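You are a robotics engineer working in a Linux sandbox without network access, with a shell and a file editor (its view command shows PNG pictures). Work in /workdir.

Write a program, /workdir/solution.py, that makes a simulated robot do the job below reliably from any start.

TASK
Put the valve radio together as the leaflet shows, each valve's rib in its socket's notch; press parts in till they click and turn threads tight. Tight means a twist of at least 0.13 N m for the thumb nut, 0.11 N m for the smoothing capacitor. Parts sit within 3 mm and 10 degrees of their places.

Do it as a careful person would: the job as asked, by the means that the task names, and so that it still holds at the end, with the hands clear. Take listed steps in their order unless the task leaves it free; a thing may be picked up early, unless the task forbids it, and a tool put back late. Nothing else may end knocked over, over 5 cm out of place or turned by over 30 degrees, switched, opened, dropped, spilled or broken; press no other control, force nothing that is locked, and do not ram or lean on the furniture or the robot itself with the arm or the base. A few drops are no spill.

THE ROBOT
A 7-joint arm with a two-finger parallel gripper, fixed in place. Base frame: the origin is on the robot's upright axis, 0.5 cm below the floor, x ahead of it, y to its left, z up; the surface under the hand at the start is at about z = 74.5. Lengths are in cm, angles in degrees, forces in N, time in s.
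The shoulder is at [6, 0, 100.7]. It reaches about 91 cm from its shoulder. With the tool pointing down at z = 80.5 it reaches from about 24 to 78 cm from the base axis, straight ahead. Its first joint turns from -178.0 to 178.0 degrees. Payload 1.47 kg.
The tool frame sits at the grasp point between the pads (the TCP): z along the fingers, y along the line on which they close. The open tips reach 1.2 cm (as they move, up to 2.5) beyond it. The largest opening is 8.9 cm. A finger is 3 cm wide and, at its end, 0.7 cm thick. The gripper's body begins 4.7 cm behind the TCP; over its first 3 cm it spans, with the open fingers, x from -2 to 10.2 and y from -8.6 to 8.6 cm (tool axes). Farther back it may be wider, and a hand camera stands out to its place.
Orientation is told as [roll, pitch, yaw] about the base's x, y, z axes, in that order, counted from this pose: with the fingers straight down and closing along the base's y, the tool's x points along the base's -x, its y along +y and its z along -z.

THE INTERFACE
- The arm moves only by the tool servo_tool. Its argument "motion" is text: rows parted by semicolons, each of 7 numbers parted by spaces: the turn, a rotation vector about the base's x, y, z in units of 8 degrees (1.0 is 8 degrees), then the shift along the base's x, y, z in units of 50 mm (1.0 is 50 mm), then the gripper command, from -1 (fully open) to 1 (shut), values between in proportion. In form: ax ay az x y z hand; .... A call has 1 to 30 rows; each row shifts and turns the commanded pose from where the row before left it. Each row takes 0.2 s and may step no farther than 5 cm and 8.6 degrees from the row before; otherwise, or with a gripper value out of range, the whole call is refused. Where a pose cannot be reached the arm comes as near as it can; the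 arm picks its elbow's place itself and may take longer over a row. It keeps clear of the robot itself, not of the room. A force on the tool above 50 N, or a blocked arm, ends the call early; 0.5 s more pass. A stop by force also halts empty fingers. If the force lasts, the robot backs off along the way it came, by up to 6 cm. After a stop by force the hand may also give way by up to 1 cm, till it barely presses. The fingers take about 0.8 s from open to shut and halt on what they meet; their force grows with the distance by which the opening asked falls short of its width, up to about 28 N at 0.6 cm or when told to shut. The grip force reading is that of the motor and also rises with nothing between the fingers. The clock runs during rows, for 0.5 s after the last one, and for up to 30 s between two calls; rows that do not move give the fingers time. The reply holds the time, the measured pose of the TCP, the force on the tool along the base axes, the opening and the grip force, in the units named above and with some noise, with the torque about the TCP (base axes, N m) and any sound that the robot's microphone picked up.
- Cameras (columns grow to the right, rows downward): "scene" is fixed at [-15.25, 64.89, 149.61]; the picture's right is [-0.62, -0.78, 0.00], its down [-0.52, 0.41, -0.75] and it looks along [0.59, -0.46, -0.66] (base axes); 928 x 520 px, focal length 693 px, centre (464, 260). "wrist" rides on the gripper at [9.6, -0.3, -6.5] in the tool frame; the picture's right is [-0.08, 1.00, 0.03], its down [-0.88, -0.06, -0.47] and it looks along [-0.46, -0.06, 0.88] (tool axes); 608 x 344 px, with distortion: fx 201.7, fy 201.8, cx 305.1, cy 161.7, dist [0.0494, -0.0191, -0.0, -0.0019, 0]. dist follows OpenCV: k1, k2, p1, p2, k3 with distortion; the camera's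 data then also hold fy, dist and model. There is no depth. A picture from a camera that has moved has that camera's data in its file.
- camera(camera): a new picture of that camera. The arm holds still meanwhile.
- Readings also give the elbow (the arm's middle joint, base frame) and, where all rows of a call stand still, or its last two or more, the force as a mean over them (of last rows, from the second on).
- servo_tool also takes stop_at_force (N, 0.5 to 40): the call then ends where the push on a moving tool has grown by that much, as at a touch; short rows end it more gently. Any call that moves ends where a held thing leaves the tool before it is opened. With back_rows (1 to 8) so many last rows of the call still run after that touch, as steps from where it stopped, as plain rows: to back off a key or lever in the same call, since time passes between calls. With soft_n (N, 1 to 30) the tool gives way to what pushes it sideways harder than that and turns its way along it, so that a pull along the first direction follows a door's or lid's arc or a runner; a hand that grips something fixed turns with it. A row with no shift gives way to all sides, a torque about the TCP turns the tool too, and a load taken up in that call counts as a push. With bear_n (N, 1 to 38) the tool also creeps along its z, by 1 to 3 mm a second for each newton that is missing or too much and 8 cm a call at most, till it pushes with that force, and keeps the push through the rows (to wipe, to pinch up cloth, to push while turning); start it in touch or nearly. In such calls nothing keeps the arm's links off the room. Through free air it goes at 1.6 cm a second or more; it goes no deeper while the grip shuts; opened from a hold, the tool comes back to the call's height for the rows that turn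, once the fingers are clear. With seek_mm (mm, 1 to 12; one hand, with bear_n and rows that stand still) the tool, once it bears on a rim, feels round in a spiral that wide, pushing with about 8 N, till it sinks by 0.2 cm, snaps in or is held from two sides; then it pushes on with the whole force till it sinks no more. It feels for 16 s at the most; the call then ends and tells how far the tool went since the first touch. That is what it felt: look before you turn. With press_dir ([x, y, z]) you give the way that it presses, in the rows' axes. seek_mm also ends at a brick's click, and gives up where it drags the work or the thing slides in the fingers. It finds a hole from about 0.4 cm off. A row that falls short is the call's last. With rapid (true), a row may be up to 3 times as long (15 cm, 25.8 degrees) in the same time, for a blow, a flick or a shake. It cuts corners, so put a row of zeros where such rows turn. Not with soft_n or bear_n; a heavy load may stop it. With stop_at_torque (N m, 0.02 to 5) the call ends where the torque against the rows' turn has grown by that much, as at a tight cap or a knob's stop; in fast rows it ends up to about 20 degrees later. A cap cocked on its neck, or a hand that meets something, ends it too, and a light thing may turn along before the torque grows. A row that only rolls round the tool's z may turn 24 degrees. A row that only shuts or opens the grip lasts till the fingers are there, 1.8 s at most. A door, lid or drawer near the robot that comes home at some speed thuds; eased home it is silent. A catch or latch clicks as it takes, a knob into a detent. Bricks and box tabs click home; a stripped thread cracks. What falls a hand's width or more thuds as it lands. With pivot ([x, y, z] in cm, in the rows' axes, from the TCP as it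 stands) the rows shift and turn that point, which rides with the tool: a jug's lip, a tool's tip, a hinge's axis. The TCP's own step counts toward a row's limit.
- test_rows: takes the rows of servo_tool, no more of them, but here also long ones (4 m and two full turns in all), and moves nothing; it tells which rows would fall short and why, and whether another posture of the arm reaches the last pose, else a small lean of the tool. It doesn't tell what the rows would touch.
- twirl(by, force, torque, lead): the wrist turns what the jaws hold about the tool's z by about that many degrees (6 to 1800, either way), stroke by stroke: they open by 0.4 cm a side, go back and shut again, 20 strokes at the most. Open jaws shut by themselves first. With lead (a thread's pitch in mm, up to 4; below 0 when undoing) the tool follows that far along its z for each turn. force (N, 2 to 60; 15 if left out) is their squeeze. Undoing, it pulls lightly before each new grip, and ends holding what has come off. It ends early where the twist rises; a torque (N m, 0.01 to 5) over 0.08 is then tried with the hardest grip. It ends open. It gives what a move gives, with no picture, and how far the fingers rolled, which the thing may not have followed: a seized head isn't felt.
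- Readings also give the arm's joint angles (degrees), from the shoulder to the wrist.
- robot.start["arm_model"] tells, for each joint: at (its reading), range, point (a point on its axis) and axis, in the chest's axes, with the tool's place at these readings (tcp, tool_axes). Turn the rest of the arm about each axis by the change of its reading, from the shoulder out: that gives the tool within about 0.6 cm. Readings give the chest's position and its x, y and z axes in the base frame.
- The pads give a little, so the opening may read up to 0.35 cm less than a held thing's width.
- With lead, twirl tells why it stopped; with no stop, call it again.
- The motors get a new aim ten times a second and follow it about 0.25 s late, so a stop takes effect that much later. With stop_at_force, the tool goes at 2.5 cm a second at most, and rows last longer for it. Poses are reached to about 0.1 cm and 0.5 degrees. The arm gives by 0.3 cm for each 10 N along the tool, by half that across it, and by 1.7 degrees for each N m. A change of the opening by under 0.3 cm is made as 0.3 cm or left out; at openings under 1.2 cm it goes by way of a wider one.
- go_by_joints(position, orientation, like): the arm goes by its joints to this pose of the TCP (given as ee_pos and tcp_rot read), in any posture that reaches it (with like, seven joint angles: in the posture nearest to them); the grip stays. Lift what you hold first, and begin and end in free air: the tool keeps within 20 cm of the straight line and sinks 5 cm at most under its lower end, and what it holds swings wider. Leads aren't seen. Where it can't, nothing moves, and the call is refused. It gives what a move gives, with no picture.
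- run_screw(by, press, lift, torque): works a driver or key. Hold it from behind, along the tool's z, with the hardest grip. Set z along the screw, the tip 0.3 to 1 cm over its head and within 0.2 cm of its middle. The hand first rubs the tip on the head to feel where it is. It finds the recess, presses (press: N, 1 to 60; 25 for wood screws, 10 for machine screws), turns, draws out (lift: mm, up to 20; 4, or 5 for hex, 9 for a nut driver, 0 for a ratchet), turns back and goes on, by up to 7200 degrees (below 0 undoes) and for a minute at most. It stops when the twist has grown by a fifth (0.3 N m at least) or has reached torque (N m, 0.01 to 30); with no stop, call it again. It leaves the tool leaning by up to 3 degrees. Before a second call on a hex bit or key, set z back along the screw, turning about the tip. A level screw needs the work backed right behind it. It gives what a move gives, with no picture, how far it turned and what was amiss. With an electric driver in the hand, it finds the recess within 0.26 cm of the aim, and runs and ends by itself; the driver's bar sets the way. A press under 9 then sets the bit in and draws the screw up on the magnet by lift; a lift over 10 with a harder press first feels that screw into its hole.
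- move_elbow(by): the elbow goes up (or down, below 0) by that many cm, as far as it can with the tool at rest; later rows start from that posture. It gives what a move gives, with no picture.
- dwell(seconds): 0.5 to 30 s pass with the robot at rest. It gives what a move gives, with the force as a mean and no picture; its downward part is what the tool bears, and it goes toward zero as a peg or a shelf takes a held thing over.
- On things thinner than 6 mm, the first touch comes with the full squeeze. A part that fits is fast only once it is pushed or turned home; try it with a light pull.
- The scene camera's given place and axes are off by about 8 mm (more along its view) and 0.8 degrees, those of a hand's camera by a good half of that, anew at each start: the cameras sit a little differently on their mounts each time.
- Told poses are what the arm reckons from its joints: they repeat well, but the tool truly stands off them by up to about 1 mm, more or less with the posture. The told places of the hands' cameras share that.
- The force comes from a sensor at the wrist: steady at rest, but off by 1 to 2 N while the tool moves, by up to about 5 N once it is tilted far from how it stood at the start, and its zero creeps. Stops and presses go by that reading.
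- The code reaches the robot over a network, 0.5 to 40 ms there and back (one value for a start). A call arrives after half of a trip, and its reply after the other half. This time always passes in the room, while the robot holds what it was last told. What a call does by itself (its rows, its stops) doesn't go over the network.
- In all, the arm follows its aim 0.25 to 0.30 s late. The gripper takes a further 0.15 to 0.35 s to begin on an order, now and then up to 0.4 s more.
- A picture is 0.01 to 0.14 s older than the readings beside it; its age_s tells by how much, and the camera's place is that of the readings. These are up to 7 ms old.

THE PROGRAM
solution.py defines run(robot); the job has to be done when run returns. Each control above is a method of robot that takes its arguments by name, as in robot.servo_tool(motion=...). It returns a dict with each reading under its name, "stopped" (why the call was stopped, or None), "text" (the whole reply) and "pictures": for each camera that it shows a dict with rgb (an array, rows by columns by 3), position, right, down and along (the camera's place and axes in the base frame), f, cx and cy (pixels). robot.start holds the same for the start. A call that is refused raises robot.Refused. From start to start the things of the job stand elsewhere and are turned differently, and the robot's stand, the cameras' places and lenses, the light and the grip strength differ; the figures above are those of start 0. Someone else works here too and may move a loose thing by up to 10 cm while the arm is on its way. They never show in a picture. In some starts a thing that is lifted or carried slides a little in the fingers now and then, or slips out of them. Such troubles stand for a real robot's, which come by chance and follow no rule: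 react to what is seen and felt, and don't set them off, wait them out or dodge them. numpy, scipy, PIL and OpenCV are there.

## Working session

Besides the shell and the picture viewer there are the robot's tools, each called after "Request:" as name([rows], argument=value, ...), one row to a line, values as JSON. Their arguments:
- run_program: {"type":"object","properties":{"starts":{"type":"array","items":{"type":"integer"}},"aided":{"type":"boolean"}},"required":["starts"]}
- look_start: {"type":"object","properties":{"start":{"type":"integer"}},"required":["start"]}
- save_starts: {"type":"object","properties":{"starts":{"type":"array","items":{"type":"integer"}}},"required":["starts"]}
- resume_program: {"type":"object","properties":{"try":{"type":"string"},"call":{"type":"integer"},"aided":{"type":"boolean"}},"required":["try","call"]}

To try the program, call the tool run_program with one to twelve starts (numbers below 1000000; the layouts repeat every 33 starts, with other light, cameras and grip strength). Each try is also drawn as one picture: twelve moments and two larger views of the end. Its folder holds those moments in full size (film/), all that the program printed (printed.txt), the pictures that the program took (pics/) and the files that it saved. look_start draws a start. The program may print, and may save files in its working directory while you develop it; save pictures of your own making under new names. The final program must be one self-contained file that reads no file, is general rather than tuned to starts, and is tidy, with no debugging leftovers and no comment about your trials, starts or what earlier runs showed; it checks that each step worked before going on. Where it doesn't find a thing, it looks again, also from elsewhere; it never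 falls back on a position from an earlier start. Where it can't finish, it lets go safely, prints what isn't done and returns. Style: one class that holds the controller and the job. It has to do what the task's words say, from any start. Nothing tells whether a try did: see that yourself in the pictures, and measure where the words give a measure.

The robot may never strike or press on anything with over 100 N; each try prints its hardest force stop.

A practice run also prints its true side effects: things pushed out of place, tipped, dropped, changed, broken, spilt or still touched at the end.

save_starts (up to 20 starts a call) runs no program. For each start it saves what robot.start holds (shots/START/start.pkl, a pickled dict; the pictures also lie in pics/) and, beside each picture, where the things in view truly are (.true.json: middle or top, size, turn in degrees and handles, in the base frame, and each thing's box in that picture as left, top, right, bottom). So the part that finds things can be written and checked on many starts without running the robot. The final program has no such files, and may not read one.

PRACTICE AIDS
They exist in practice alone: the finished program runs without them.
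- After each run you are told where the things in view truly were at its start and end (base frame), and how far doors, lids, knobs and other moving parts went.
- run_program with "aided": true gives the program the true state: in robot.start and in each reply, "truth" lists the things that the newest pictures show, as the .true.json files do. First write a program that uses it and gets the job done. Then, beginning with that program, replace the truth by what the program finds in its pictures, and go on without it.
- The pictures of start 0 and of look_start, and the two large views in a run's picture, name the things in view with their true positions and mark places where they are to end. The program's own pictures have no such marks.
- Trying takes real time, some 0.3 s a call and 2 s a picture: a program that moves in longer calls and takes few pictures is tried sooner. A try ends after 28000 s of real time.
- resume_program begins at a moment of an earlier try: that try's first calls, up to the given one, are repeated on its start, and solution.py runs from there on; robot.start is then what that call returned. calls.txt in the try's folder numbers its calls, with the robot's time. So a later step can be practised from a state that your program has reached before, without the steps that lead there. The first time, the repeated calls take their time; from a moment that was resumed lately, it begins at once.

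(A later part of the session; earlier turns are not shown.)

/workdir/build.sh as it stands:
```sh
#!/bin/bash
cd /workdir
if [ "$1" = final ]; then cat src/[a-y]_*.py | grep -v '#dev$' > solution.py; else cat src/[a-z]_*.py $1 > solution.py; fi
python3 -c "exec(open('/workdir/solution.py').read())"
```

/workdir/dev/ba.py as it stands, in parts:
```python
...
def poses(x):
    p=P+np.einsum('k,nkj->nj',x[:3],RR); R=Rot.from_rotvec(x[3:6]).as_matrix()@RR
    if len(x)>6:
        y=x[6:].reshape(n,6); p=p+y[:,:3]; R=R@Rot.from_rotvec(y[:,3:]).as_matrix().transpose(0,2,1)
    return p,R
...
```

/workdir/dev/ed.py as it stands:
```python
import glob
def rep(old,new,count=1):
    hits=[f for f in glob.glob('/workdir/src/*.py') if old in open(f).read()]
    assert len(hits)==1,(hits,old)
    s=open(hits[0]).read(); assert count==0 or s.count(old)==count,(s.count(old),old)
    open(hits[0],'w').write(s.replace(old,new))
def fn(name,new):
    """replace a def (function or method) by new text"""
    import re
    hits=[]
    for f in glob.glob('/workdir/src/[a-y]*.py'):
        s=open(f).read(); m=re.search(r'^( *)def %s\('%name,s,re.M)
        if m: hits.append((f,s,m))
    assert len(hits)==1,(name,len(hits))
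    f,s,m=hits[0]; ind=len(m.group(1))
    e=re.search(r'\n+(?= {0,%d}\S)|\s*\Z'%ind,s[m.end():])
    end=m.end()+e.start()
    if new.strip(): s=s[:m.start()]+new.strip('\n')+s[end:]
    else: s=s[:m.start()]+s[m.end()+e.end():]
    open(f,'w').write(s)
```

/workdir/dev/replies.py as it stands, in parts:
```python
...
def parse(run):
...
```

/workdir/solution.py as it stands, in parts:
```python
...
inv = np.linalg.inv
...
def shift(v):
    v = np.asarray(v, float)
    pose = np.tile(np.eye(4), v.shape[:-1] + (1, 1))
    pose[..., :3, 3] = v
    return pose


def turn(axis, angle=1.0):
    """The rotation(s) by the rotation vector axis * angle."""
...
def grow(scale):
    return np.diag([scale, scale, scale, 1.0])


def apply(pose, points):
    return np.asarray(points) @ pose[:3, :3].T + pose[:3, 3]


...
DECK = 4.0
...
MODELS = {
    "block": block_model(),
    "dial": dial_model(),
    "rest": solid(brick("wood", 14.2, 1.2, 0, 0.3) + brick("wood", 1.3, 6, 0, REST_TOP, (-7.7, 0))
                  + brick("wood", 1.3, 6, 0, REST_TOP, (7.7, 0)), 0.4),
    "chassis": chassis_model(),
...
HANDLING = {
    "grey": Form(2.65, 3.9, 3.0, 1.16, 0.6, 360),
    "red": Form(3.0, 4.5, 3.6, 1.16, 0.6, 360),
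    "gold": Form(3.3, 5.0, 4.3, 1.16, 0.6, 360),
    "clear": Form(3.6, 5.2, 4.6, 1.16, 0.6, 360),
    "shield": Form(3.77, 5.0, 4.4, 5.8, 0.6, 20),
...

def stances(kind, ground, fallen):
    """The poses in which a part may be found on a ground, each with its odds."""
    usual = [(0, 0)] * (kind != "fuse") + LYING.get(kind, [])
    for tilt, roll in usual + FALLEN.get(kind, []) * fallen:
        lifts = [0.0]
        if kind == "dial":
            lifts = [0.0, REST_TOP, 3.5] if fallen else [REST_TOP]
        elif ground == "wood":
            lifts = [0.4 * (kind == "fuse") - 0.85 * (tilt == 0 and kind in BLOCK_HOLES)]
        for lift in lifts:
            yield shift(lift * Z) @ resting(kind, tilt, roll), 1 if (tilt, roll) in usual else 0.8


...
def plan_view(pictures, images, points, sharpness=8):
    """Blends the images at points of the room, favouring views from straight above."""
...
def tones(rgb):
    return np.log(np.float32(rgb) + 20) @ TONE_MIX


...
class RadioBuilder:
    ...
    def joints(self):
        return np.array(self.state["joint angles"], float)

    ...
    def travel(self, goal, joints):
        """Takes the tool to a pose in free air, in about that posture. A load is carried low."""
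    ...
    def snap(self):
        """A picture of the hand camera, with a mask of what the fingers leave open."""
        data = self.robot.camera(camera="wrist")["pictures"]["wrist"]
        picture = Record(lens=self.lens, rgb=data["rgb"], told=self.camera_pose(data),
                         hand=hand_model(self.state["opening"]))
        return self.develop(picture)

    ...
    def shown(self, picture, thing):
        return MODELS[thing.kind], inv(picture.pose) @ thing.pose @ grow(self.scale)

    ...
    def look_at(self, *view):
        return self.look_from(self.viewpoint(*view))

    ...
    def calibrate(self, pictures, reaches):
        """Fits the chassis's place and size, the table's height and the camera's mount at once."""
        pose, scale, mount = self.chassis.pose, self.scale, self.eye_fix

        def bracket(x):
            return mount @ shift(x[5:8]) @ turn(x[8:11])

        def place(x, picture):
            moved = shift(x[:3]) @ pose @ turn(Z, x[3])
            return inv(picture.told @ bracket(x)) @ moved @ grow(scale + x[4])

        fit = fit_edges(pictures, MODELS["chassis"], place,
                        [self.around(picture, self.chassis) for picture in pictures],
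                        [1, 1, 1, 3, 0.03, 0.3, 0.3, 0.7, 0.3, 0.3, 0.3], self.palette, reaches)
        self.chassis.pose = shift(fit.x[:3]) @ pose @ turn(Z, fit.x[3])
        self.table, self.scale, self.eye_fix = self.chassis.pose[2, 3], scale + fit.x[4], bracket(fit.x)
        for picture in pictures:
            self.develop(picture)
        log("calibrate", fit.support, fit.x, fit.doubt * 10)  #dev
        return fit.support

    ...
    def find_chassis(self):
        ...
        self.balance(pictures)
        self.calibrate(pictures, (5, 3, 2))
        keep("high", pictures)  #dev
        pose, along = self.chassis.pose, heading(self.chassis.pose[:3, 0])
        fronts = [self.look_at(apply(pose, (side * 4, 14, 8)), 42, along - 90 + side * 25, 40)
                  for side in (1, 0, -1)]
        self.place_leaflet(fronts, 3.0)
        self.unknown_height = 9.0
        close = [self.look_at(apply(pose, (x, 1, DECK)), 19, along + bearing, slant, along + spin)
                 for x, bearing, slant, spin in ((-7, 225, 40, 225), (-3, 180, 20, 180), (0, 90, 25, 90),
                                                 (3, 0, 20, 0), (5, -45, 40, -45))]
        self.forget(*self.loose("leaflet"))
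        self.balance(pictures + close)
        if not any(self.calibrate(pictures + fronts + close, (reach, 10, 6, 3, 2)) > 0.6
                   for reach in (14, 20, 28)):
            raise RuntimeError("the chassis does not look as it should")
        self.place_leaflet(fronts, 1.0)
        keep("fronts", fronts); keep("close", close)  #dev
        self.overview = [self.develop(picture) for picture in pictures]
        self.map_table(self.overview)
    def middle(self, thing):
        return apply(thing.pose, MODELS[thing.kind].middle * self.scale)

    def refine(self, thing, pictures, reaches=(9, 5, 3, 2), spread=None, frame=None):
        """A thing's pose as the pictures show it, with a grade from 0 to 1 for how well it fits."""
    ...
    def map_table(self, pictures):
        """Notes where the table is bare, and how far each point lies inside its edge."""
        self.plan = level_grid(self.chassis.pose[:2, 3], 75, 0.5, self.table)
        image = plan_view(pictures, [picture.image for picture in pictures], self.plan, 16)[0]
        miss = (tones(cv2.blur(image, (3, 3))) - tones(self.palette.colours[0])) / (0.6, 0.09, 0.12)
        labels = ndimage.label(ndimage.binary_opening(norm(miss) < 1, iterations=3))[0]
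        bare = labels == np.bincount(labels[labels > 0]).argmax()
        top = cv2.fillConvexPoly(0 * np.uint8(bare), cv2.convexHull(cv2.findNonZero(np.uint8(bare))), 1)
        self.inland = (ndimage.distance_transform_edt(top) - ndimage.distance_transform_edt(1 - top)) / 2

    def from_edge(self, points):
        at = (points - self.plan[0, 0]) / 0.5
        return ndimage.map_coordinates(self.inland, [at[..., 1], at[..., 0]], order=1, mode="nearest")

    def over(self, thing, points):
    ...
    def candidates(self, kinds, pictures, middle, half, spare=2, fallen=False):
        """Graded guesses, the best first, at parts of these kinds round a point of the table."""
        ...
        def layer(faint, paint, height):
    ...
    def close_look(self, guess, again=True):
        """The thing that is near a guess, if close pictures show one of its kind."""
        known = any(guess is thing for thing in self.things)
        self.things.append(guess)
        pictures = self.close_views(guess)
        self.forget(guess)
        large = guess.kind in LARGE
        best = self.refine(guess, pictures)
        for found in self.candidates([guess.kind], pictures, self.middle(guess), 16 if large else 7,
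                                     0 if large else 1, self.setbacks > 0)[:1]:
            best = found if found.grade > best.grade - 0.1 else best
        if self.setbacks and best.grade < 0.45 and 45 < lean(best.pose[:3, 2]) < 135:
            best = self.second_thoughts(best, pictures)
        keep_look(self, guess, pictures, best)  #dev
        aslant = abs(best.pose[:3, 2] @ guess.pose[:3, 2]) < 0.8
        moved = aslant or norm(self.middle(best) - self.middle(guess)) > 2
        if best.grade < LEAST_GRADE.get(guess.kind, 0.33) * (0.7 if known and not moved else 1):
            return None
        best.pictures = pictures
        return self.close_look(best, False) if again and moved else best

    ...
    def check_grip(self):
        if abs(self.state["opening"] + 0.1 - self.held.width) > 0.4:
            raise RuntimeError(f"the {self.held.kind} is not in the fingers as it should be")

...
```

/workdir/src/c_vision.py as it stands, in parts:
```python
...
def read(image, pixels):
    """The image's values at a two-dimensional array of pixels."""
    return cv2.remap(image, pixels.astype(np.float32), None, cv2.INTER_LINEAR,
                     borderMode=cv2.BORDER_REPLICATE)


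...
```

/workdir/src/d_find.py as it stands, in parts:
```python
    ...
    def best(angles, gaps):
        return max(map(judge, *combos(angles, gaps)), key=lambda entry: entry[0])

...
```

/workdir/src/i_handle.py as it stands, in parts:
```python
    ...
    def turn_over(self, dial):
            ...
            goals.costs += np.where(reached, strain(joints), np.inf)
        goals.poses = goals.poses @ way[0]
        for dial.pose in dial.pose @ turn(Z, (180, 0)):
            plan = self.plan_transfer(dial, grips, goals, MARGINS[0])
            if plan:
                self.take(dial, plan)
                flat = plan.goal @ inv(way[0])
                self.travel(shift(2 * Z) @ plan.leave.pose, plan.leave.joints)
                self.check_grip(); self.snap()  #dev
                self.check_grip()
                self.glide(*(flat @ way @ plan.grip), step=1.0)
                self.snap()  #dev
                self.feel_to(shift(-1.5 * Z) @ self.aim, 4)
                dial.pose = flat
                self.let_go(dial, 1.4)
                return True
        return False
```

View /workdir/v/m.png

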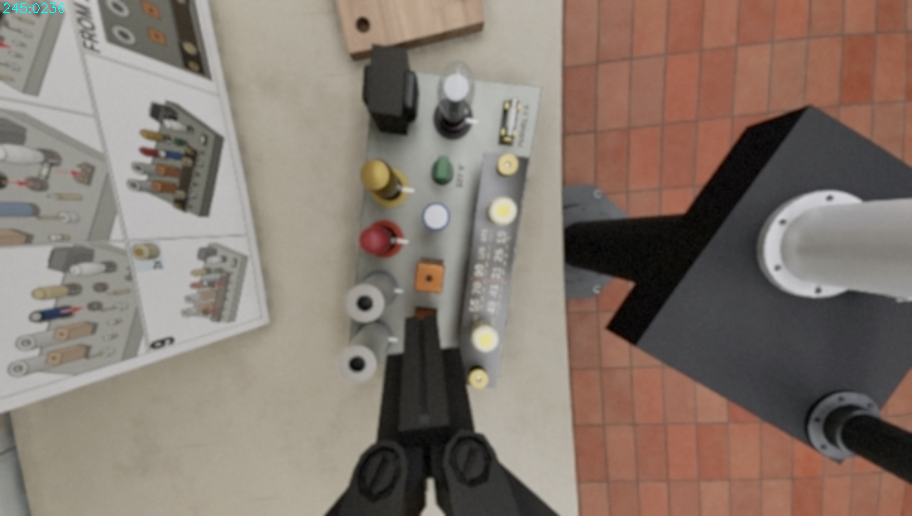

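```bash
cd /workdir && cat > /tmp/e.py <<'EOF'
exec(open('/workdir/dev/ed.py').read())
rep('''        for found in self.candidates([guess.kind], pictures, self.middle(guess), 16 if large else 7,
                                     0 if large else 1, self.setbacks > 0)[:1]:
''','''        fallen = self.setbacks > 0 or bool(hasattr(guess, "grip") and best.grade < 0.45)
        for found in self.candidates([guess.kind], pictures, self.middle(guess), 16 if large else 7,
                                     0 if large else 1, fallen)[:1]:
''')
rep('''@ pose



def stances''','''@ pose


def stances''')
EOF
python3 /tmp/e.py; ./build.sh final; wc solution.py; awk 'length>100{print FILENAME":"FNR": "$0}' src/[a-y]_*.py | grep -v '#dev$'; python3 -m pyflakes solution.py 2>&1 | head; cat src/c_vision.py src/d_find.py
```

```text
  2156  13607 111215 solution.py
src/c_vision.py:181:     return Record(x=x, support=support, doubt=np.sqrt(np.diag(inv(stiffness))) * spread, views=views)
src/d_find.py:52:     plan = cv2.GaussianBlur(tones(plan_view(pictures, [p.image for p in pictures], grid)[0]), None, 1.2)
src/d_find.py:57:         spun = cv2.warpAffine(plan, cv2.getRotationMatrix2D((centre, centre), angle, 1), None) + grain
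src/d_find.py:60:         found.append((score, shift([*middle[:2], table_height]) @ turn(Z, angle) @ shift([*offset, 0])))
src/d_find.py:138:     """The likeliest poses of a part; layer(paint, height) gives that paint's likeness on the grid."""
src/d_find.py:143:         angles, apart = np.arange(0, HANDLING[kind].repeat if len(MODELS[kind].box) else 1, 22.5), 10
src/d_find.py:187:     points = np.linspace(-0.8, 0.8, 9)[:, None, None] * axis + np.linspace(-0.9, 0.9, 13)[:, None] * across
src/e_arm.py:68:     balls += [(flange + axes[:, 6] * out, size) for out, size in ((-9.7, 5.5), (-5.7, 5), (-1.5, 4.6))]
src/f_motion.py:107:             total += np.where(reached, 2 * np.clip((wish - room) / (wish - need), 0, 1) ** 2, np.inf)
src/f_motion.py:110:                 best = Record(index=batch[at], pose=poses[batch[at]], joints=joints[at], cost=total[at])
src/f_motion.py:267:         """Applies the camera's mount and colour cast, and notes how high what hides the table is."""
src/f_motion.py:270:         scene = [(picture.hand, inv(self.eye))] + [self.shown(picture, thing) for thing in self.things
src/f_motion.py:315:             scene.append((MODELS[self.held.kind], inv(self.eye) @ self.held.grip @ grow(self.scale)))
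src/g_survey.py:22:         self.table, self.scale, self.eye_fix = self.chassis.pose[2, 3], scale + fit.x[4], bracket(fit.x)
src/g_survey.py:73:                  for x, bearing, slant, spin in ((-7, 225, 40, 225), (-3, 180, 20, 180), (0, 90, 25, 90),
src/h_parts.py:47:         top = cv2.fillConvexPoly(0 * np.uint8(bare), cv2.convexHull(cv2.findNonZero(np.uint8(bare))), 1)
src/h_parts.py:48:         self.inland = (ndimage.distance_transform_edt(top) - ndimage.distance_transform_edt(1 - top)) / 2
src/h_parts.py:52:         return ndimage.map_coordinates(self.inland, [at[..., 1], at[..., 0]], order=1, mode="nearest")
src/h_parts.py:116:                     guess = self.refine(Record(kind=kind, pose=pose @ grow(1 / self.scale)), pictures)
src/i_handle.py:23:             bearing = bearings[ndimage.gaussian_filter1d(1.0 * (scores < 0), 7, mode="wrap").argmax()]
src/i_handle.py:56:         parts = [thing for thing in self.things if thing.kind == kind and not hasattr(thing, "seat")]
src/i_handle.py:245:             asides = np.linspace(-1, 1, 9) * {"nut": 1.8, "knob": 1.8, "fuse": 1.4}.get(part.kind, 1)
src/i_handle.py:253:         """The grips' costs, by how the tool leans and clears the ground at the part and the goals."""
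src/i_handle.py:261:             costs = np.where((lowest > self.table + floor) & (tilt < 72), costs + (tilt / 55) ** 2, np.inf)
src/i_handle.py:360:         """Corrects by a picture how the held part sits in the fingers, in which it may have slid."""
src/i_handle.py:363:         firm, slid = (self.refine(part, [picture], reaches, np.multiply((1, 0.02, 1, 0.2, 12, 0.2), play), pads)
src/y_job.py:38:         """Lowers the held part into its seat; if it rests on the rim, feels round and tries anew."""
src/y_job.py:85:         """Rubs a fuse that has not clicked along its length, off the end stop that it may lie on."""
src/y_job.py:167:             self.travel(shift((HANDLING[kind].entry + 2.5) * Z) @ plan.leave.pose, plan.leave.joints)
src/y_job.py:186:         """Does one step of the leaflet, or what is left of it, and feels whether the part is home."""
python3.13: No module named pyflakes
# ---------------------------------------------------------------- seeing

def project(lens, points):
    """The pixels of points given in the camera's frame."""
    k1, k2, p1, p2, k3 = lens.dist
    depth = np.maximum(points[..., 2], 1e-3)
    x, y = points[..., 0] / depth, points[..., 1] / depth
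    r = x * x + y * y
    held = np.minimum(r, lens.rim)
    gain = 1 + held * (k1 + held * (k2 + held * k3))
    near = r <= lens.rim
    u = x * gain + near * (2 * p1 * x * y + p2 * (r + 2 * x * x))
    v = y * gain + near * (2 * p2 * x * y + p1 * (r + 2 * y * y))
    return np.stack([u, v], -1) * lens.focal + lens.centre


def lens_of(data):
    height, width = data["rgb"].shape[:2]
    lens = Record(focal=np.array([data["f"], data.get("fy", data["f"])]),
                  centre=np.array([data["cx"], data["cy"]]), size=np.array([width, height]),
                  dist=np.array(data.get("dist", np.zeros(5))))
    radius = np.linspace(0, 3, 300)
    bent = radius * np.polyval([*lens.dist[[4, 1, 0]], 1], radius ** 2)
    lens.rim = radius[np.cumprod(np.gradient(bent, radius) > 0.6) > 0][-1] ** 2
    pixels = np.stack(np.meshgrid(np.arange(1.5, width, 4), np.arange(1.5, height, 4)), -1)
    flat = (pixels - lens.centre) / lens.focal
    flat = unit(flat) * np.interp(norm(flat), np.maximum.accumulate(bent), radius)[..., None]
    lens.rays = np.dstack([flat, np.ones(flat.shape[:2])])
    return lens


def in_frame(lens, points, border=2):
    pixels = project(lens, points)
    ahead = np.hypot(points[..., 0], points[..., 1]) < points[..., 2] * np.sqrt(lens.rim)
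    return ahead & np.all((pixels >= border) & (pixels <= lens.size - 1 - border), -1)


def read(image, pixels):
    """The image's values at a two-dimensional array of pixels."""
    return cv2.remap(image, pixels.astype(np.float32), None, cv2.INTER_LINEAR,
                     borderMode=cv2.BORDER_REPLICATE)


def cone_hits(cones, origin, rays):
    x, y, r0, z0, r1, z1 = cones.T
    slope = (r1 - r0) / (z1 - z0)
    dx, dy, dz = rays.T[..., None]
    x, y, radius = origin[0] - x, origin[1] - y, r0 + slope * (origin[2] - z0)
    a = dx * dx + dy * dy - (slope * dz) ** 2
    b = x * dx + y * dy - radius * slope * dz
    with np.errstate(invalid="ignore", divide="ignore"):
        root = np.sqrt(b * b - a * (x * x + y * y - radius * radius))
        depth = np.stack([-b - root, -b + root]) / a
        z = origin[2] + depth * dz
        return np.where((depth > 0) & ((z - z0) * (z - z1) <= 0), depth, np.inf).min(0)


def box_hits(boxes, origin, rays):
    enter, leave = 0.0, np.inf
    for axis in range(3):
        rate = 1 / (rays[:, axis, None] + 1e-12)
        middle, half = (boxes[:, axis] - origin[axis]) * rate, boxes[:, 3 + axis] * np.abs(rate)
        enter, leave = np.maximum(enter, middle - half), np.minimum(leave, middle + half)
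    return np.where(enter < leave, enter, np.inf)


def cast(scene, rays):
    """Depth, paint and owner of what rays meet in a scene of (model, pose in the camera)."""
    depth = np.full(len(rays), np.inf)
    paint, owner = np.zeros(len(rays), int), np.full(len(rays), -1)
    for number, (model, pose) in enumerate(scene):
        back = inv(pose)
        origin, local = back[:3, 3], rays @ back[:3, :3].T
        hull = np.r_[model.middle, model.high - model.middle + 0.1][None]
        near = np.flatnonzero(box_hits(hull, origin, local)[:, 0] < depth)
        if len(near):
            hits = np.c_[cone_hits(model.cone, origin, local[near]),
                         box_hits(model.box, origin, local[near])]
            paints = np.r_[model.cone_paint, model.box_paint]
            hits[:, paints == PAINT["glass"]] = np.inf
            front = hits.min(1) < depth[near]
            near, hits = near[front], hits[front]
            depth[near], owner[near] = hits.min(1), number
            paint[near] = paints[hits.argmin(1)]
    return depth, paint, owner


def outline(model, eye):
    """Points and tangents on a model's creases and on its silhouette from an eye point."""
    points, tangents = [model.points], [model.tangents]
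    for x, y, r0, z0, r1, z1 in model.cone[np.abs(model.cone[:, 5] - model.cone[:, 3]) > 0.1]:
        away = np.hypot(eye[0] - x, eye[1] - y)
        radius = r0 + (r1 - r0) / (z1 - z0) * (eye[2] - z0)
        if abs(radius) < away:
            share = np.linspace(0, 1, int(np.hypot(r1 - r0, z1 - z0) / model.spacing) + 3)[1:-1]
            for side in (-1, 1):
                angle = np.arctan2(eye[1] - y, eye[0] - x) + side * np.arccos(radius / away)
                out = np.array([np.cos(angle), np.sin(angle), 0])
                a, b = out * r0 + (x, y, z0), out * r1 + (x, y, z1)
                points.append(a + share[:, None] * (b - a))
                tangents.append(np.tile(unit(b - a), (len(share), 1)))
    return np.concatenate(points), np.concatenate(tangents)


def visible_edges(lens, model, pose, others, palette):
    """The model's edges that should show as a change of colour."""
    points, tangents = outline(model, inv(pose)[:3, 3])
    keep = in_frame(lens, apply(pose, points), 6)
    points, tangents = points[keep], tangents[keep] @ pose[:3, :3].T
    seen = apply(pose, points)
    pixel = unit(np.cross(seen, tangents)) * norm(seen)[:, None] / lens.focal[0]
    scene = [(model, pose)] + others
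    sides = [cast(scene, seen + pixel * step) for step in (-0.06, 0.06)]
    nearest = np.minimum(sides[0][0], sides[1][0])
    before, after = sides[0][1], sides[1][1]
    keep = (np.abs(nearest - 1) * norm(seen) < 0.25) & (palette.trust[before, after] > 0)
    keep = np.flatnonzero(keep & (norm(np.cross(unit(seen), unit(tangents))) > 0.25))
    for step, paint in ((-1.2, before), (1.2, after)):
        keep = keep[cast(scene, seen[keep] + pixel[keep] * step)[1] == paint[keep]]
    seen = seen[keep]
    pixels = project(lens, seen)
    along = unit(project(lens, seen + 0.01 * tangents[keep]) - pixels)
    across = along[:, ::-1] * (1, -1)
    across *= np.sign(np.sum((project(lens, seen + pixel[keep]) - pixels) * across, 1))[:, None]
    return Record(points=points[keep], pixels=pixels, along=along, across=across,
                  before=before[keep], after=after[keep])


def find_edges(image, edges, palette, reach):
    """Looks across each expected edge for its change of colour; notes where and how clear it is."""
    steps = np.arange(-reach - 2, reach + 2.1, 0.5)
    line = edges.pixels[:, None] + edges.across[:, None] * steps[:, None]
    colours = sum(read(image, line + edges.along[:, None] * side) for side in (-1, 0, 1)) / 3
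    profile = np.einsum("nsc,nc->ns", colours, palette.change[edges.before, edges.after])
    slope = ndimage.gaussian_filter1d(profile, 1.6, axis=1, order=1, mode="nearest") * 2
    edges.trust = palette.trust[edges.before, edges.after]
    slope = np.where(edges.trust[:, None] < 1, np.abs(slope), slope)
    left, middle, right = slope[:, 3:-5], slope[:, 4:-4], slope[:, 5:-3]
    peaks = np.where((middle >= left) & (middle > right), np.clip(middle, 0, 0.25), 0)
    best = (np.arange(len(peaks)), (peaks * (1 - 0.5 * (steps[4:-4] / reach) ** 2)).argmax(1))
    bend = np.maximum(2 * middle[best] - left[best] - right[best], 1e-6)
    offset = steps[4:-4][best[1]] + np.clip(0.25 * (right[best] - left[best]) / bend, -0.3, 0.3)
    edges.found = edges.pixels + edges.across * offset[:, None]
    edges.weight = np.clip((peaks[best] - 0.03) / 0.08, 0, 1)


def fit_edges(pictures, model, place, others, spread, palette, reaches=(6, 3, 2)):
    """Finds the numbers x for which place(x, picture) lays the model's edges on the pictures'.

    spread tells how far each number may stray from zero; others holds, for each picture, the
    things that may hide the model. Gives x, the share of edges found and the doubt left in x.
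    """
    spread = np.asarray(spread, float)
    x = np.zeros(len(spread))
    for reach in reaches:
        views = []
        for picture, scene in zip(pictures, others):
            edges = visible_edges(picture.lens, model, place(x, picture), scene, palette)
            if len(edges.points):
                find_edges(picture.image, edges, palette, reach)
                views.append((picture, edges))
        if sum(len(edges.points) for _, edges in views) < 8:
            return Record(x=x, support=0.0, doubt=spread, views=views)
        trust = np.concatenate([edges.trust for _, edges in views])
        clarity = np.concatenate([edges.weight for _, edges in views]) * trust

        def misses(values):
            return np.concatenate([
                np.sum((project(p.lens, apply(place(values, p), e.points)) - e.found) * e.across, 1)
                for p, e in views])

        miss = misses(x)
        slopes = np.array([misses(x + step) - miss for step in np.diag(spread * 1e-3)]).T * 1e3
        move = np.zeros(len(x))
        for width in np.geomspace(reach, max(0.6, reach / 4), 8):
            weight = clarity / (1 + ((miss + slopes @ move) / width) ** 2) ** 2
            stiffness = slopes.T @ (slopes * weight[:, None]) + np.eye(len(x))
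            move = -np.linalg.solve(stiffness, slopes.T @ (weight * miss) + x / spread)
        x = x + move * spread
    support = np.sum(clarity / (1 + (misses(x) / 1.2) ** 4)) / (trust.sum() + 3)
    return Record(x=x, support=support, doubt=np.sqrt(np.diag(inv(stiffness))) * spread, views=views)


def palette_of(colours):
    """For each pair of paints, the mix of channels that tells them apart, and how well it does.

    Between paints that look alike, any step of brightness will do, but is trusted less.
    """
    shade = colours * np.diff(RANGES[:, 0]) * 0.28
    scatter = shade[:, :, None] * shade[:, None] + 8.0 ** 2 * np.eye(3) + 8.0 ** 2
    step = colours[None] - colours[:, None]
    change = np.linalg.solve(scatter[None] + scatter[:, None], step[..., None])[..., 0]
    contrast = np.sqrt(np.sum(change * step, -1))
    change /= np.maximum(contrast, 1e-3)[..., None] ** 2
    change[contrast < 1.1] = 1 / 150
    trust = np.where(contrast < 1.1, 0.25, 1.0) * (1 - np.eye(len(colours)))
    exact = np.array([{"mixed": 0, "anode": 0.3}.get(paint, 1) for paint in PAINTS])
    trust *= np.outer(exact, exact)
    return Record(colours=colours, change=change, contrast=contrast * (trust > 0), trust=trust)


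def sample(picture, image, points):
    """An image's values at points of the room, and whether the picture shows those points."""
    seen = apply(inv(picture.pose), points)
    pixels = project(picture.lens, seen)
    ahead = np.hypot(seen[..., 0], seen[..., 1]) < seen[..., 2] * np.sqrt(picture.lens.rim)
    return read(image, pixels), ahead & (read(picture.cover, pixels) < points[..., 2] + 1.5)


def plan_view(pictures, images, points, sharpness=8):
    """Blends the images at points of the room, favouring views from straight above."""
    total, weights = 0.0, 1e-12
    for picture, image in zip(pictures, images):
        values, shown = sample(picture, image, points)
        weight = shown * unit(picture.pose[:3, 3] - points)[..., 2] ** sharpness
        total, weights = total + values.T * weight.T, weights + weight
    return np.ascontiguousarray((total / weights.T).T, np.float32), weights


def level_grid(middle, half, step, height):
    ticks = np.arange(-round(half / step), round(half / step) + 1) * step
    x, y = np.meshgrid(ticks + middle[0], ticks + middle[1])
    return np.stack([x, y, 0 * x + height], -1)


def tones(rgb):
    return np.log(np.float32(rgb) + 20) @ TONE_MIX


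def true_colours(rgb, gain):
    """The colours without their cast. A channel that is burnt out counts as the brightest."""
    colours = (np.float32(rgb) + 20) * gain - 20
    burnt = np.clip((np.float32(rgb) - 245) / 8, 0, 1)
    return colours + burnt * (colours.max(-1, keepdims=True) - colours)


def commonest(colours):
    """The colour that most of the colours are near to."""
    colours = colours[::len(colours) // 600 + 1]
    shades = tones(colours) / (0.2, 0.03, 0.04)
    near = norm(shades[:, None] - shades) < 1
    return np.median(colours[near[near.sum(1).argmax()]], 0)


def spot_chassis(pictures, middle, table_height, palette):
    """The rough pose of the chassis, by its pattern from above, and how well that matches."""
    step = 0.5
    x, y = np.meshgrid(np.arange(-17.5, 17.6, step), np.arange(-9.5, 9.6, step))
    rays = np.c_[x.ravel(), y.ravel(), np.full(x.size, -200.0)]
    paints = cast([(MODELS["chassis"], shift(-204 * Z) @ grow(0.975))], rays)[1].reshape(x.shape)
    pattern = cv2.GaussianBlur(tones(palette.colours[paints]), None, 1.2)
    grid = level_grid(middle, 90, step, table_height + DECK)
    plan = cv2.GaussianBlur(tones(plan_view(pictures, [p.image for p in pictures], grid)[0]), None, 1.2)
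    plan, pattern = (image - cv2.GaussianBlur(image, None, 5) for image in (plan, pattern))
    grain = np.float32(np.indices(plan.shape).sum(0) % 2) * 0.04  # keeps blank areas from matching
    centre, found = len(grid) // 2, []
    for angle in range(0, 360, 4):
        spun = cv2.warpAffine(plan, cv2.getRotationMatrix2D((centre, centre), angle, 1), None) + grain
        _, score, _, corner = cv2.minMaxLoc(cv2.matchTemplate(spun, pattern, cv2.TM_CCOEFF_NORMED))
        offset = (np.array(corner) - centre) * step + (17.5, 9.5)
        found.append((score, shift([*middle[:2], table_height]) @ turn(Z, angle) @ shift([*offset, 0])))
    return max(found, key=lambda entry: entry[0])


def spot_leaflet(pictures, chassis):
    """The leaning sheet behind the chassis: the plane on which the pictures agree best."""
    u, v = np.meshgrid(np.arange(-60.0, 61), np.arange(1.0, 31))
    sheet = np.stack([u, v, 0 * u], -1)
    greys = [cv2.GaussianBlur(tones(picture.image)[..., 0], None, 1.5) for picture in pictures]

    def judge(angle, gap):
        pose = chassis @ shift(gap * Y) @ turn(Z, angle) @ turn(X, 60)
        prints = []
        for picture, grey in zip(pictures, greys):
            values, shown = sample(picture, grey, apply(pose, sheet))
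            prints.append(np.tanh(8 * (values - cv2.GaussianBlur(values, None, 2))) * shown)
        accord = sum(a * b for a, b in itertools.combinations(prints, 2)).mean(0)
        accord = ndimage.gaussian_filter1d(ndimage.uniform_filter1d(accord, 43), 2)
        return accord.max(), angle, gap, pose @ shift(u[0, accord.argmax()] * X)

    def best(angles, gaps):
        return max(map(judge, *combos(angles, gaps)), key=lambda entry: entry[0])

    _, angle, gap, _ = best(range(-44, 45, 4), np.arange(12, 48, 1.2))
    return best(angle + np.arange(-4, 5), gap + np.arange(-1.2, 1.3, 0.3))[3]


def leaflet_side(pictures, pose, side):
    """How far the leaflet reaches to one side: to where its white ends."""
    u, v = np.meshgrid(np.arange(16, 27, 0.2), np.arange(1, 28, 0.5))
    sheet = apply(pose, np.stack([side * u, v, 0 * u], -1))
    steps = 0.0
    for picture in pictures:
        white, shown = sample(picture, np.log(picture.image.min(2) + 20), sheet)
        steps += np.tanh(60 * ndimage.gaussian_filter1d(white, 2, order=1)) * shown
    return u[0, steps.sum(0).argmin()]


def likeness_chart(table):
    """For each paint and each colour code, from 0 to 1: how well they suit each other."""
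    shades = tones(combos(*[range(2, 256, 4)] * 3).T)

    def within(low, high):
        depth = np.minimum(shades - low, high - shades) / np.float32([0.3, 0.07, 0.1])
        return np.clip(depth + 0.5, 0, 1).prod(1)

    bare = within(tones(table) - (0.5, 0.045, 0.06), tones(table) + (0.2, 0.045, 0.09))
    return np.float32([bare] + [within(*ranges.T) for ranges in RANGES[1:]])


def relief(plan, step):
    """From 0 to 1: how much each point of a plan view belongs to a small bright patch. A pale part
    on a pale table shows in this by the shadow round it."""
    disc = cv2.getStructuringElement(cv2.MORPH_ELLIPSE, (round(3.3 / step) | 1,) * 2)
    return np.tanh(cv2.morphologyEx(tones(plan)[..., 0], cv2.MORPH_TOPHAT, disc) / 0.15)


def colour_codes(colours):
    return np.int32(np.clip(colours / 4, 0, 63)) @ np.int32([4096, 64, 1])


def stencils(kind, pose, step, contrast):
    """For each telling paint of a resting part: its height, and its patch against its surround."""
    model = MODELS[kind]
    grid = level_grid((0, 0), norm(model.high - model.middle) + 1, step, -300)
    depth, paints, _ = cast([(model, shift(-300 * Z) @ pose)], grid.reshape(-1, 3))
    heights, paints = 300 * (1 - depth.reshape(grid.shape[:2])), paints.reshape(grid.shape[:2])
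    for paint in np.unique(paints[(contrast[paints] > 0) & (paints > 0)]):
        patch = paints == paint
        away = ndimage.distance_transform_edt(~patch) * step
        ring = (away > 0.35) & (away < 1.1) & (paints != PAINT["mixed"])
        rim = patch & ~ndimage.binary_erosion(patch)
        weight = np.sqrt(patch.sum()) * np.clip(contrast[paint] - 1, 0.1, 1)
        stencil = np.float32(patch / patch.sum() - ring / max(ring.sum(), 1))
        yield paint, heights[rim].mean(), stencil, weight


def propose(kind, rest, layer, grid, allowed, contrast, count):
    """The likeliest poses of a part; layer(paint, height) gives that paint's likeness on the grid."""
    step = grid[0, 1, 0] - grid[0, 0, 0]
    parts = list(stencils(kind, rest, step, contrast))
    angles, apart = np.arange(0, 360, 4 if kind in LARGE else 15), 50
    if norm(rest[:2, 2]) < 0.1 and kind not in LARGE:
        angles, apart = np.arange(0, HANDLING[kind].repeat if len(MODELS[kind].box) else 1, 22.5), 10
    scores = np.zeros((len(angles),) + grid.shape[:2], np.float32)
    for paint, height, stencil, weight in parts:
        for score, angle in zip(scores, angles):
            spin = cv2.getRotationMatrix2D((len(stencil) // 2,) * 2, -float(angle), 1)
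            match = cv2.filter2D(layer(paint, round(height / 0.7) * 0.7), -1,
                                 cv2.warpAffine(stencil, spin, None))
            score += np.log(np.maximum(match, 0) + 0.1) * weight / sum(part[3] for part in parts)
    for score in scores:
        score[:] = (np.exp(score) - 0.1) * allowed
    for _ in range(count):
        _, row, column = np.unravel_index(scores.argmax(), scores.shape)
        near = norm(grid - grid[row, column]) < 2.5
        here, least = scores[:, near], max(0.1, 0.6 * scores.max())
        for _ in range(4 if kind in ("plug", "clear") or apart < 50 else 2):
            way, at = np.unravel_index(here.argmax(), here.shape)
            if here[way, at] > least:
                yield here[way, at], shift(grid[near][at]) @ turn(Z, angles[way]) @ rest
            here[np.abs(wrap(angles - angles[way])) < apart] = 0
        scores[:, near] = 0


def colours_seen(pictures, model, pose, others):
    """The paints that a model and the table round it should show, and the colours seen there."""
    paints, colours = [], []
    across = np.linspace(-1.1, 1.1, 30) * norm(model.high - model.middle)
    for picture, scene in zip(pictures, others):
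        seen = inv(picture.pose) @ pose
        rays = apply(seen, model.middle) + combos(across, across, [0]).T
        _, paint, owner = cast([(model, seen)] + scene, rays)
        keep = in_frame(picture.lens, rays) & (owner <= 0)
        paints.append(paint[keep])
        colours.append(read(picture.image, project(picture.lens, rays)[None])[0, keep])
    return np.concatenate(paints), np.concatenate(colours)


def best_graded(guesses):
    return max(guesses, key=lambda guess: guess.grade)


def ridge(picture, fuse):
    """From 0 to 1: how well a fuse's body shows as evenly bright, and brighter than both flanks."""
    middle, axis = fuse[:3, 3], fuse[:3, 2]
    across = unit(np.cross(axis, middle - picture.pose[:3, 3]))
    points = np.linspace(-0.8, 0.8, 9)[:, None, None] * axis + np.linspace(-0.9, 0.9, 13)[:, None] * across
    light = tones(sample(picture, picture.image, middle + points)[0])[..., 0]
    body, flank = light[:, 5:8].max(1), np.maximum(light[:, :4].min(1), light[:, 9:].min(1))
    return np.clip((np.percentile(body - flank, 25) - 2 * body.std()) / 0.12, 0.2, 1)


def brassiness(colours):
    """From 0 to 1: how surely colours are those of brass, which is yellower than any wood."""
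    yellow = np.percentile(np.append(tones(colours) @ (0, -1, 1), 0), 75)
    return np.clip((yellow - 0.14) / 0.11, 0.3, 1)


def agreement(paints, colours, chart):
    """How well the colours suit their paints; large and telling patches count most."""
    total, weights = 0.0, 1e-6
    for paint in set(paints) - {PAINT[name] for name in PALE}:
        codes = colour_codes(colours[paints == paint])
        likes = chart[paint, codes] * (1 - 0.85 * chart[PAINT["table"], codes])
        total, weights = total + likes.mean() * len(likes) ** 0.5, weights + len(likes) ** 0.5
    return total / weights if total else 0.5
```

```bash
cd /workdir && grep -n "\.doubt\b\|fit\.views" src/[a-y]_*.py | cut -c1-120; cat > /tmp/e.py <<'EOF'
exec(open('/workdir/dev/ed.py').read())
rep('''    return Record(x=x, support=support, doubt=np.sqrt(np.diag(inv(stiffness))) * spread, views=views)
''','''    return Record(x=x, support=support, views=views)  #dev
    return Record(x=x, support=support)
''')
rep('''            return Record(x=x, support=0.0, doubt=spread, views=views)
''','''            return Record(x=x, support=0.0, views=views)  #dev
            return Record(x=x, support=0.0)
''')
rep('''Gives x, the share of edges found and the doubt left in x.''','''Gives x and the share of the edges that were found.''')
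rep(''', fit.x, fit.doubt * 10)''',''', fit.x)''')
rep('''    plan = cv2.GaussianBlur(tones(plan_view(pictures, [p.image for p in pictures], grid)[0]), None, 1.2)
''','''    plan = plan_view(pictures, [picture.image for picture in pictures], grid)[0]
    plan = cv2.GaussianBlur(tones(plan), None, 1.2)
''')
rep('''        spun = cv2.warpAffine(plan, cv2.getRotationMatrix2D((centre, centre), angle, 1), None) + grain
        _, score, _, corner = cv2.minMaxLoc(cv2.matchTemplate(spun, pattern, cv2.TM_CCOEFF_NORMED))
        offset = (np.array(corner) - centre) * step + (17.5, 9.5)
        found.append((score, shift([*middle[:2], table_height]) @ turn(Z, angle) @ shift([*offset, 0])))
''','''        spun = cv2.warpAffine(plan, cv2.getRotationMatrix2D((centre, centre), angle, 1), None)
        match = cv2.matchTemplate(spun + grain, pattern, cv2.TM_CCOEFF_NORMED)
        _, score, _, corner = cv2.minMaxLoc(match)
        offset = np.r_[(np.array(corner) - centre) * step + (17.5, 9.5), 0]
        found.append((score, shift([*middle[:2], table_height]) @ turn(Z, angle) @ shift(offset)))
''')
rep('''"""The likeliest poses of a part; layer(paint, height) gives that paint's likeness on the grid."""''','''"""The likeliest poses of a part; layer(paint, height) maps a paint's likeness on the grid."""''')
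rep('''        angles, apart = np.arange(0, HANDLING[kind].repeat if len(MODELS[kind].box) else 1, 22.5), 10
''','''        repeat = HANDLING[kind].repeat if len(MODELS[kind].box) else 1
        angles, apart = np.arange(0, repeat, 22.5), 10
''')
rep('''    points = np.linspace(-0.8, 0.8, 9)[:, None, None] * axis + np.linspace(-0.9, 0.9, 13)[:, None] * across
''','''    points = 0.8 * np.linspace(-axis, axis, 9)[:, None] + 0.9 * np.linspace(-across, across, 13)
''')
rep('''    balls += [(flange + axes[:, 6] * out, size) for out, size in ((-9.7, 5.5), (-5.7, 5), (-1.5, 4.6))]
''','''    balls += [(flange - axes[:, 6] * back, size)
              for back, size in ((9.7, 5.5), (5.7, 5), (1.5, 4.6))]
''')
rep('''            total += np.where(reached, 2 * np.clip((wish - room) / (wish - need), 0, 1) ** 2, np.inf)
''','''            tightness = np.clip((wish - room) / (wish - need), 0, 1)
            total += np.where(reached, 2 * tightness ** 2, np.inf)
''')
rep('''                best = Record(index=batch[at], pose=poses[batch[at]], joints=joints[at], cost=total[at])
''','''                best = Record(index=batch[at], pose=poses[batch[at]], joints=joints[at],
                              cost=total[at])
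''')
rep('''"""Applies the camera's mount and colour cast, and notes how high what hides the table is."""''','''"""Corrects for the camera's mount and colour cast, and notes what hides the table."""''')
rep('''        scene = [(picture.hand, inv(self.eye))] + [self.shown(picture, thing) for thing in self.things
                                                   if thing.kind in ("chassis", "leaflet")]
''','''        fixed = [thing for thing in self.things if thing.kind in ("chassis", "leaflet")]
        scene = [(picture.hand, inv(self.eye))] + [self.shown(picture, thing) for thing in fixed]
''')
rep('''            scene.append((MODELS[self.held.kind], inv(self.eye) @ self.held.grip @ grow(self.scale)))
''','''            pose = inv(self.eye) @ self.held.grip @ grow(self.scale)
            scene.append((MODELS[self.held.kind], pose))
''')
rep('''        self.table, self.scale, self.eye_fix = self.chassis.pose[2, 3], scale + fit.x[4], bracket(fit.x)
''','''        self.table, self.scale = self.chassis.pose[2, 3], scale + fit.x[4]
        self.eye_fix = bracket(fit.x)
''')
rep('''        close = [self.look_at(apply(pose, (x, 1, DECK)), 19, along + bearing, slant, along + spin)
                 for x, bearing, slant, spin in ((-7, 225, 40, 225), (-3, 180, 20, 180), (0, 90, 25, 90),
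                                                 (3, 0, 20, 0), (5, -45, 40, -45))]
''','''        views = (-7, 225, 40), (-3, 180, 20), (0, 90, 25), (3, 0, 20), (5, -45, 40)
        close = [self.look_at(apply(pose, (x, 1, DECK)), 19, along + angle, slant, along + angle)
                 for x, angle, slant in views]
''')
rep('''        top = cv2.fillConvexPoly(0 * np.uint8(bare), cv2.convexHull(cv2.findNonZero(np.uint8(bare))), 1)
        self.inland = (ndimage.distance_transform_edt(top) - ndimage.distance_transform_edt(1 - top)) / 2
''','''        top = cv2.fillConvexPoly(0 * bare, cv2.convexHull(cv2.findNonZero(bare)), 1)
        inside, outside = map(ndimage.distance_transform_edt, (top, 1 - top))
        self.inland = 0.5 * (inside - outside)
''')
rep('''        bare = labels == np.bincount(labels[labels > 0]).argmax()''','''        bare = np.uint8(labels == np.bincount(labels[labels > 0]).argmax())''')
rep('''        at = (points - self.plan[0, 0]) / 0.5
        return ndimage.map_coordinates(self.inland, [at[..., 1], at[..., 0]], order=1, mode="nearest")
''','''        column, row, _ = np.moveaxis(points - self.plan[0, 0], -1, 0) / 0.5
        return ndimage.map_coordinates(self.inland, [row, column], order=1, mode="nearest")
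''')
rep('''                    guess = self.refine(Record(kind=kind, pose=pose @ grow(1 / self.scale)), pictures)
''','''                    guess = Record(kind=kind, pose=pose @ grow(1 / self.scale))
                    guess = self.refine(guess, pictures)
''')
rep('''            bearing = bearings[ndimage.gaussian_filter1d(1.0 * (scores < 0), 7, mode="wrap").argmax()]
''','''            unseen = ndimage.gaussian_filter1d(1.0 * (scores < 0), 7, mode="wrap")
            bearing = bearings[unseen.argmax()]
''')
rep('''        parts = [thing for thing in self.things if thing.kind == kind and not hasattr(thing, "seat")]
''','''        parts = [part for part in self.things if part.kind == kind and not hasattr(part, "seat")]
''')
rep('''            asides = np.linspace(-1, 1, 9) * {"nut": 1.8, "knob": 1.8, "fuse": 1.4}.get(part.kind, 1)
''','''            farthest = {"nut": 1.8, "knob": 1.8, "fuse": 1.4}.get(part.kind, 1)
            asides = np.linspace(-farthest, farthest, 9)
''')
rep('''"""The grips' costs, by how the tool leans and clears the ground at the part and the goals."""''','''"""The grips' costs, by how the tool leans and clears the ground at both ends of its way."""''')
rep('''            costs = np.where((lowest > self.table + floor) & (tilt < 72), costs + (tilt / 55) ** 2, np.inf)
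''','''            clear = (lowest > self.table + floor) & (tilt < 72)
            costs = np.where(clear, costs + (tilt / 55) ** 2, np.inf)
''')
rep('''"""Corrects by a picture how the held part sits in the fingers, in which it may have slid."""''','''"""Corrects by a picture how the held part sits in the fingers, as it may have slid."""''')
rep('''        firm, slid = (self.refine(part, [picture], reaches, np.multiply((1, 0.02, 1, 0.2, 12, 0.2), play), pads)
''','''        freedom = np.array([1, 0.02, 1, 0.2, 12, 0.2])
        firm, slid = (self.refine(part, [picture], reaches, play * freedom, pads)
''')
rep('''"""Lowers the held part into its seat; if it rests on the rim, feels round and tries anew."""''','''"""Lowers the held part into its seat; from the rim it feels round, or tries anew."""''')
rep('''"""Rubs a fuse that has not clicked along its length, off the end stop that it may lie on."""''','''"""Rubs a fuse that has not clicked lengthwise, off the end stop that it may lie on."""''')
rep('''            self.travel(shift((HANDLING[kind].entry + 2.5) * Z) @ plan.leave.pose, plan.leave.joints)
''','''            above = shift((HANDLING[kind].entry + 2.5) * Z)
            self.travel(above @ plan.leave.pose, plan.leave.joints)
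''')
rep('''"""Does one step of the leaflet, or what is left of it, and feels whether the part is home."""''','''"""Does one step of the leaflet, or the rest of it, and feels whether the part is home."""''')
rep('''                self.check_grip(); self.snap()  #dev
''','')
EOF
python3 /tmp/e.py; ./build.sh final; wc solution.py; awk 'length>100{print FNR": "$0}' solution.py; cat > dev/lint.py <<'EOF'
import ast,re,builtins,collections
s=open('/workdir/solution.py').read(); t=ast.parse(s)
words=collections.Counter(re.findall(r'\w+',s))
for n in ast.walk(t):
    if isinstance(n,ast.FunctionDef):
        if words[n.name]<2: print('unused def',n.name)
        loads={x.id for x in ast.walk(n) if isinstance(x,ast.Name) and isinstance(x.ctx,ast.Load)}
        for x in ast.walk(n):
            nm=x.id if isinstance(x,ast.Name) and isinstance(x.ctx,ast.Store) else x.arg if isinstance(x,ast.arg) else None
            if nm and nm not in loads and nm not in('_','self'): print('unused',n.name,nm)
    if isinstance(n,ast.keyword) and n.arg and words[n.arg]<2: print('kw once',n.arg,end='; ')
    if isinstance(n,ast.Attribute) and isinstance(n.ctx,ast.Store) and words[n.attr]<2: print('attr',n.attr)
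for n in t.body:
    if isinstance(n,ast.Assign):
        for x in ast.walk(n):
            if isinstance(x,ast.Name) and isinstance(x.ctx,ast.Store) and words[x.id]<2: print('unused global',x.id)
st={x.id for x in ast.walk(t) if isinstance(x,ast.Name) and isinstance(x.ctx,ast.Store)}|{x.arg for x in ast.walk(t) if isinstance(x,ast.arg)}|{x.name for x in ast.walk(t) if isinstance(x,(ast.FunctionDef,ast.ClassDef))}|{a.asname or a.name for x in ast.walk(t) if isinstance(x,(ast.Import,ast.ImportFrom)) for a in x.names}
print('\nundefined',{x.id for x in ast.walk(t) if isinstance(x,ast.Name)}-st-set(dir(builtins)))
print([l for l in s.splitlines() if re.search(r'truth|#dev|log\(|keep_|open\(|pickle',l) and 'np.log' not in l])
EOF
python3 dev/lint.py; grep -n "#" solution.py | cut -c1-140
```

```text
src/g_survey.py:25:        log("calibrate", fit.support, fit.x, fit.doubt * 10)  #dev
  2171  13634 111387 solution.py
unused def run
unused def __init__
kw once borderMode; kw once invalid; kw once divide; kw once constant_values; kw once interpolation; kw once stop_at_force; kw once endpoint; kw once motion; kw once initial; kw once lead; kw once torque; kw once iterations; kw once seek_mm; kw once stop_at_torque; kw once orientation; 
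undefined {'refusal', 'trouble'}
[]
17:# ---------------------------------------------------------------- geometry
97:# ---------------------------------------------------------------- models of the kit
99:# A colour's tones are logarithms: of its brightness, of red to green, and of yellow to blue.
101:# The range of each material's tones under white light. "mixed" marks what has no telling colour.
269:# The leaflet's steps: a part's kind, and its place on the chassis.
278:# The ways in which a part can rest, other than upright: its tilt and its roll about its own axis.
284:# How far the fit of a part that may not rest flat can stray, in place and in turn.
287:# How each part is handled: its width between the pads, the height on it of a grip from the side,
288:# the height of the finger tips in a grip from above, how deep it goes into its seat, how much of
289:# that may be left for pressing or turning, and the least turn after which it fits its seat again.
306:# From ample to scant: how much wider than a part the fingers open, and the room left round them.
330:# ---------------------------------------------------------------- seeing
585:    grain = np.float32(np.indices(plan.shape).sum(0) % 2) * 0.04  # keeps blank areas from matching
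742:# ---------------------------------------------------------------- the arm and its room
865:# ---------------------------------------------------------------- the job
885:        self.felt_offset = 0.0  # how much higher things are felt than they are seen
887:    # ---- readings
909:    # ---- planning
979:    # ---- moving
1002:        # Rows count from the commanded pose, round which the readings scatter.
1121:    # ---- looking
1183:    # ---- finding the things
1297:        elif thing.kind == "shield" and abs(thing.pose[2, 2]) < 0.7:  # its holes need not be dark
1581:    # ---- choosing grips
1760:    # ---- taking and putting down
1893:    # ---- mounting
2080:        if forces and left < -0.3:  # the fingers may have slid off it
2101:    # ---- setbacks and the whole job
2117:            self.command("move_elbow", by=by)  # the arm is too near its own body
```

```bash
cd /workdir && ./build.sh && rm -rf runs/037_* runs/038_*
```

```text
(no output)
```

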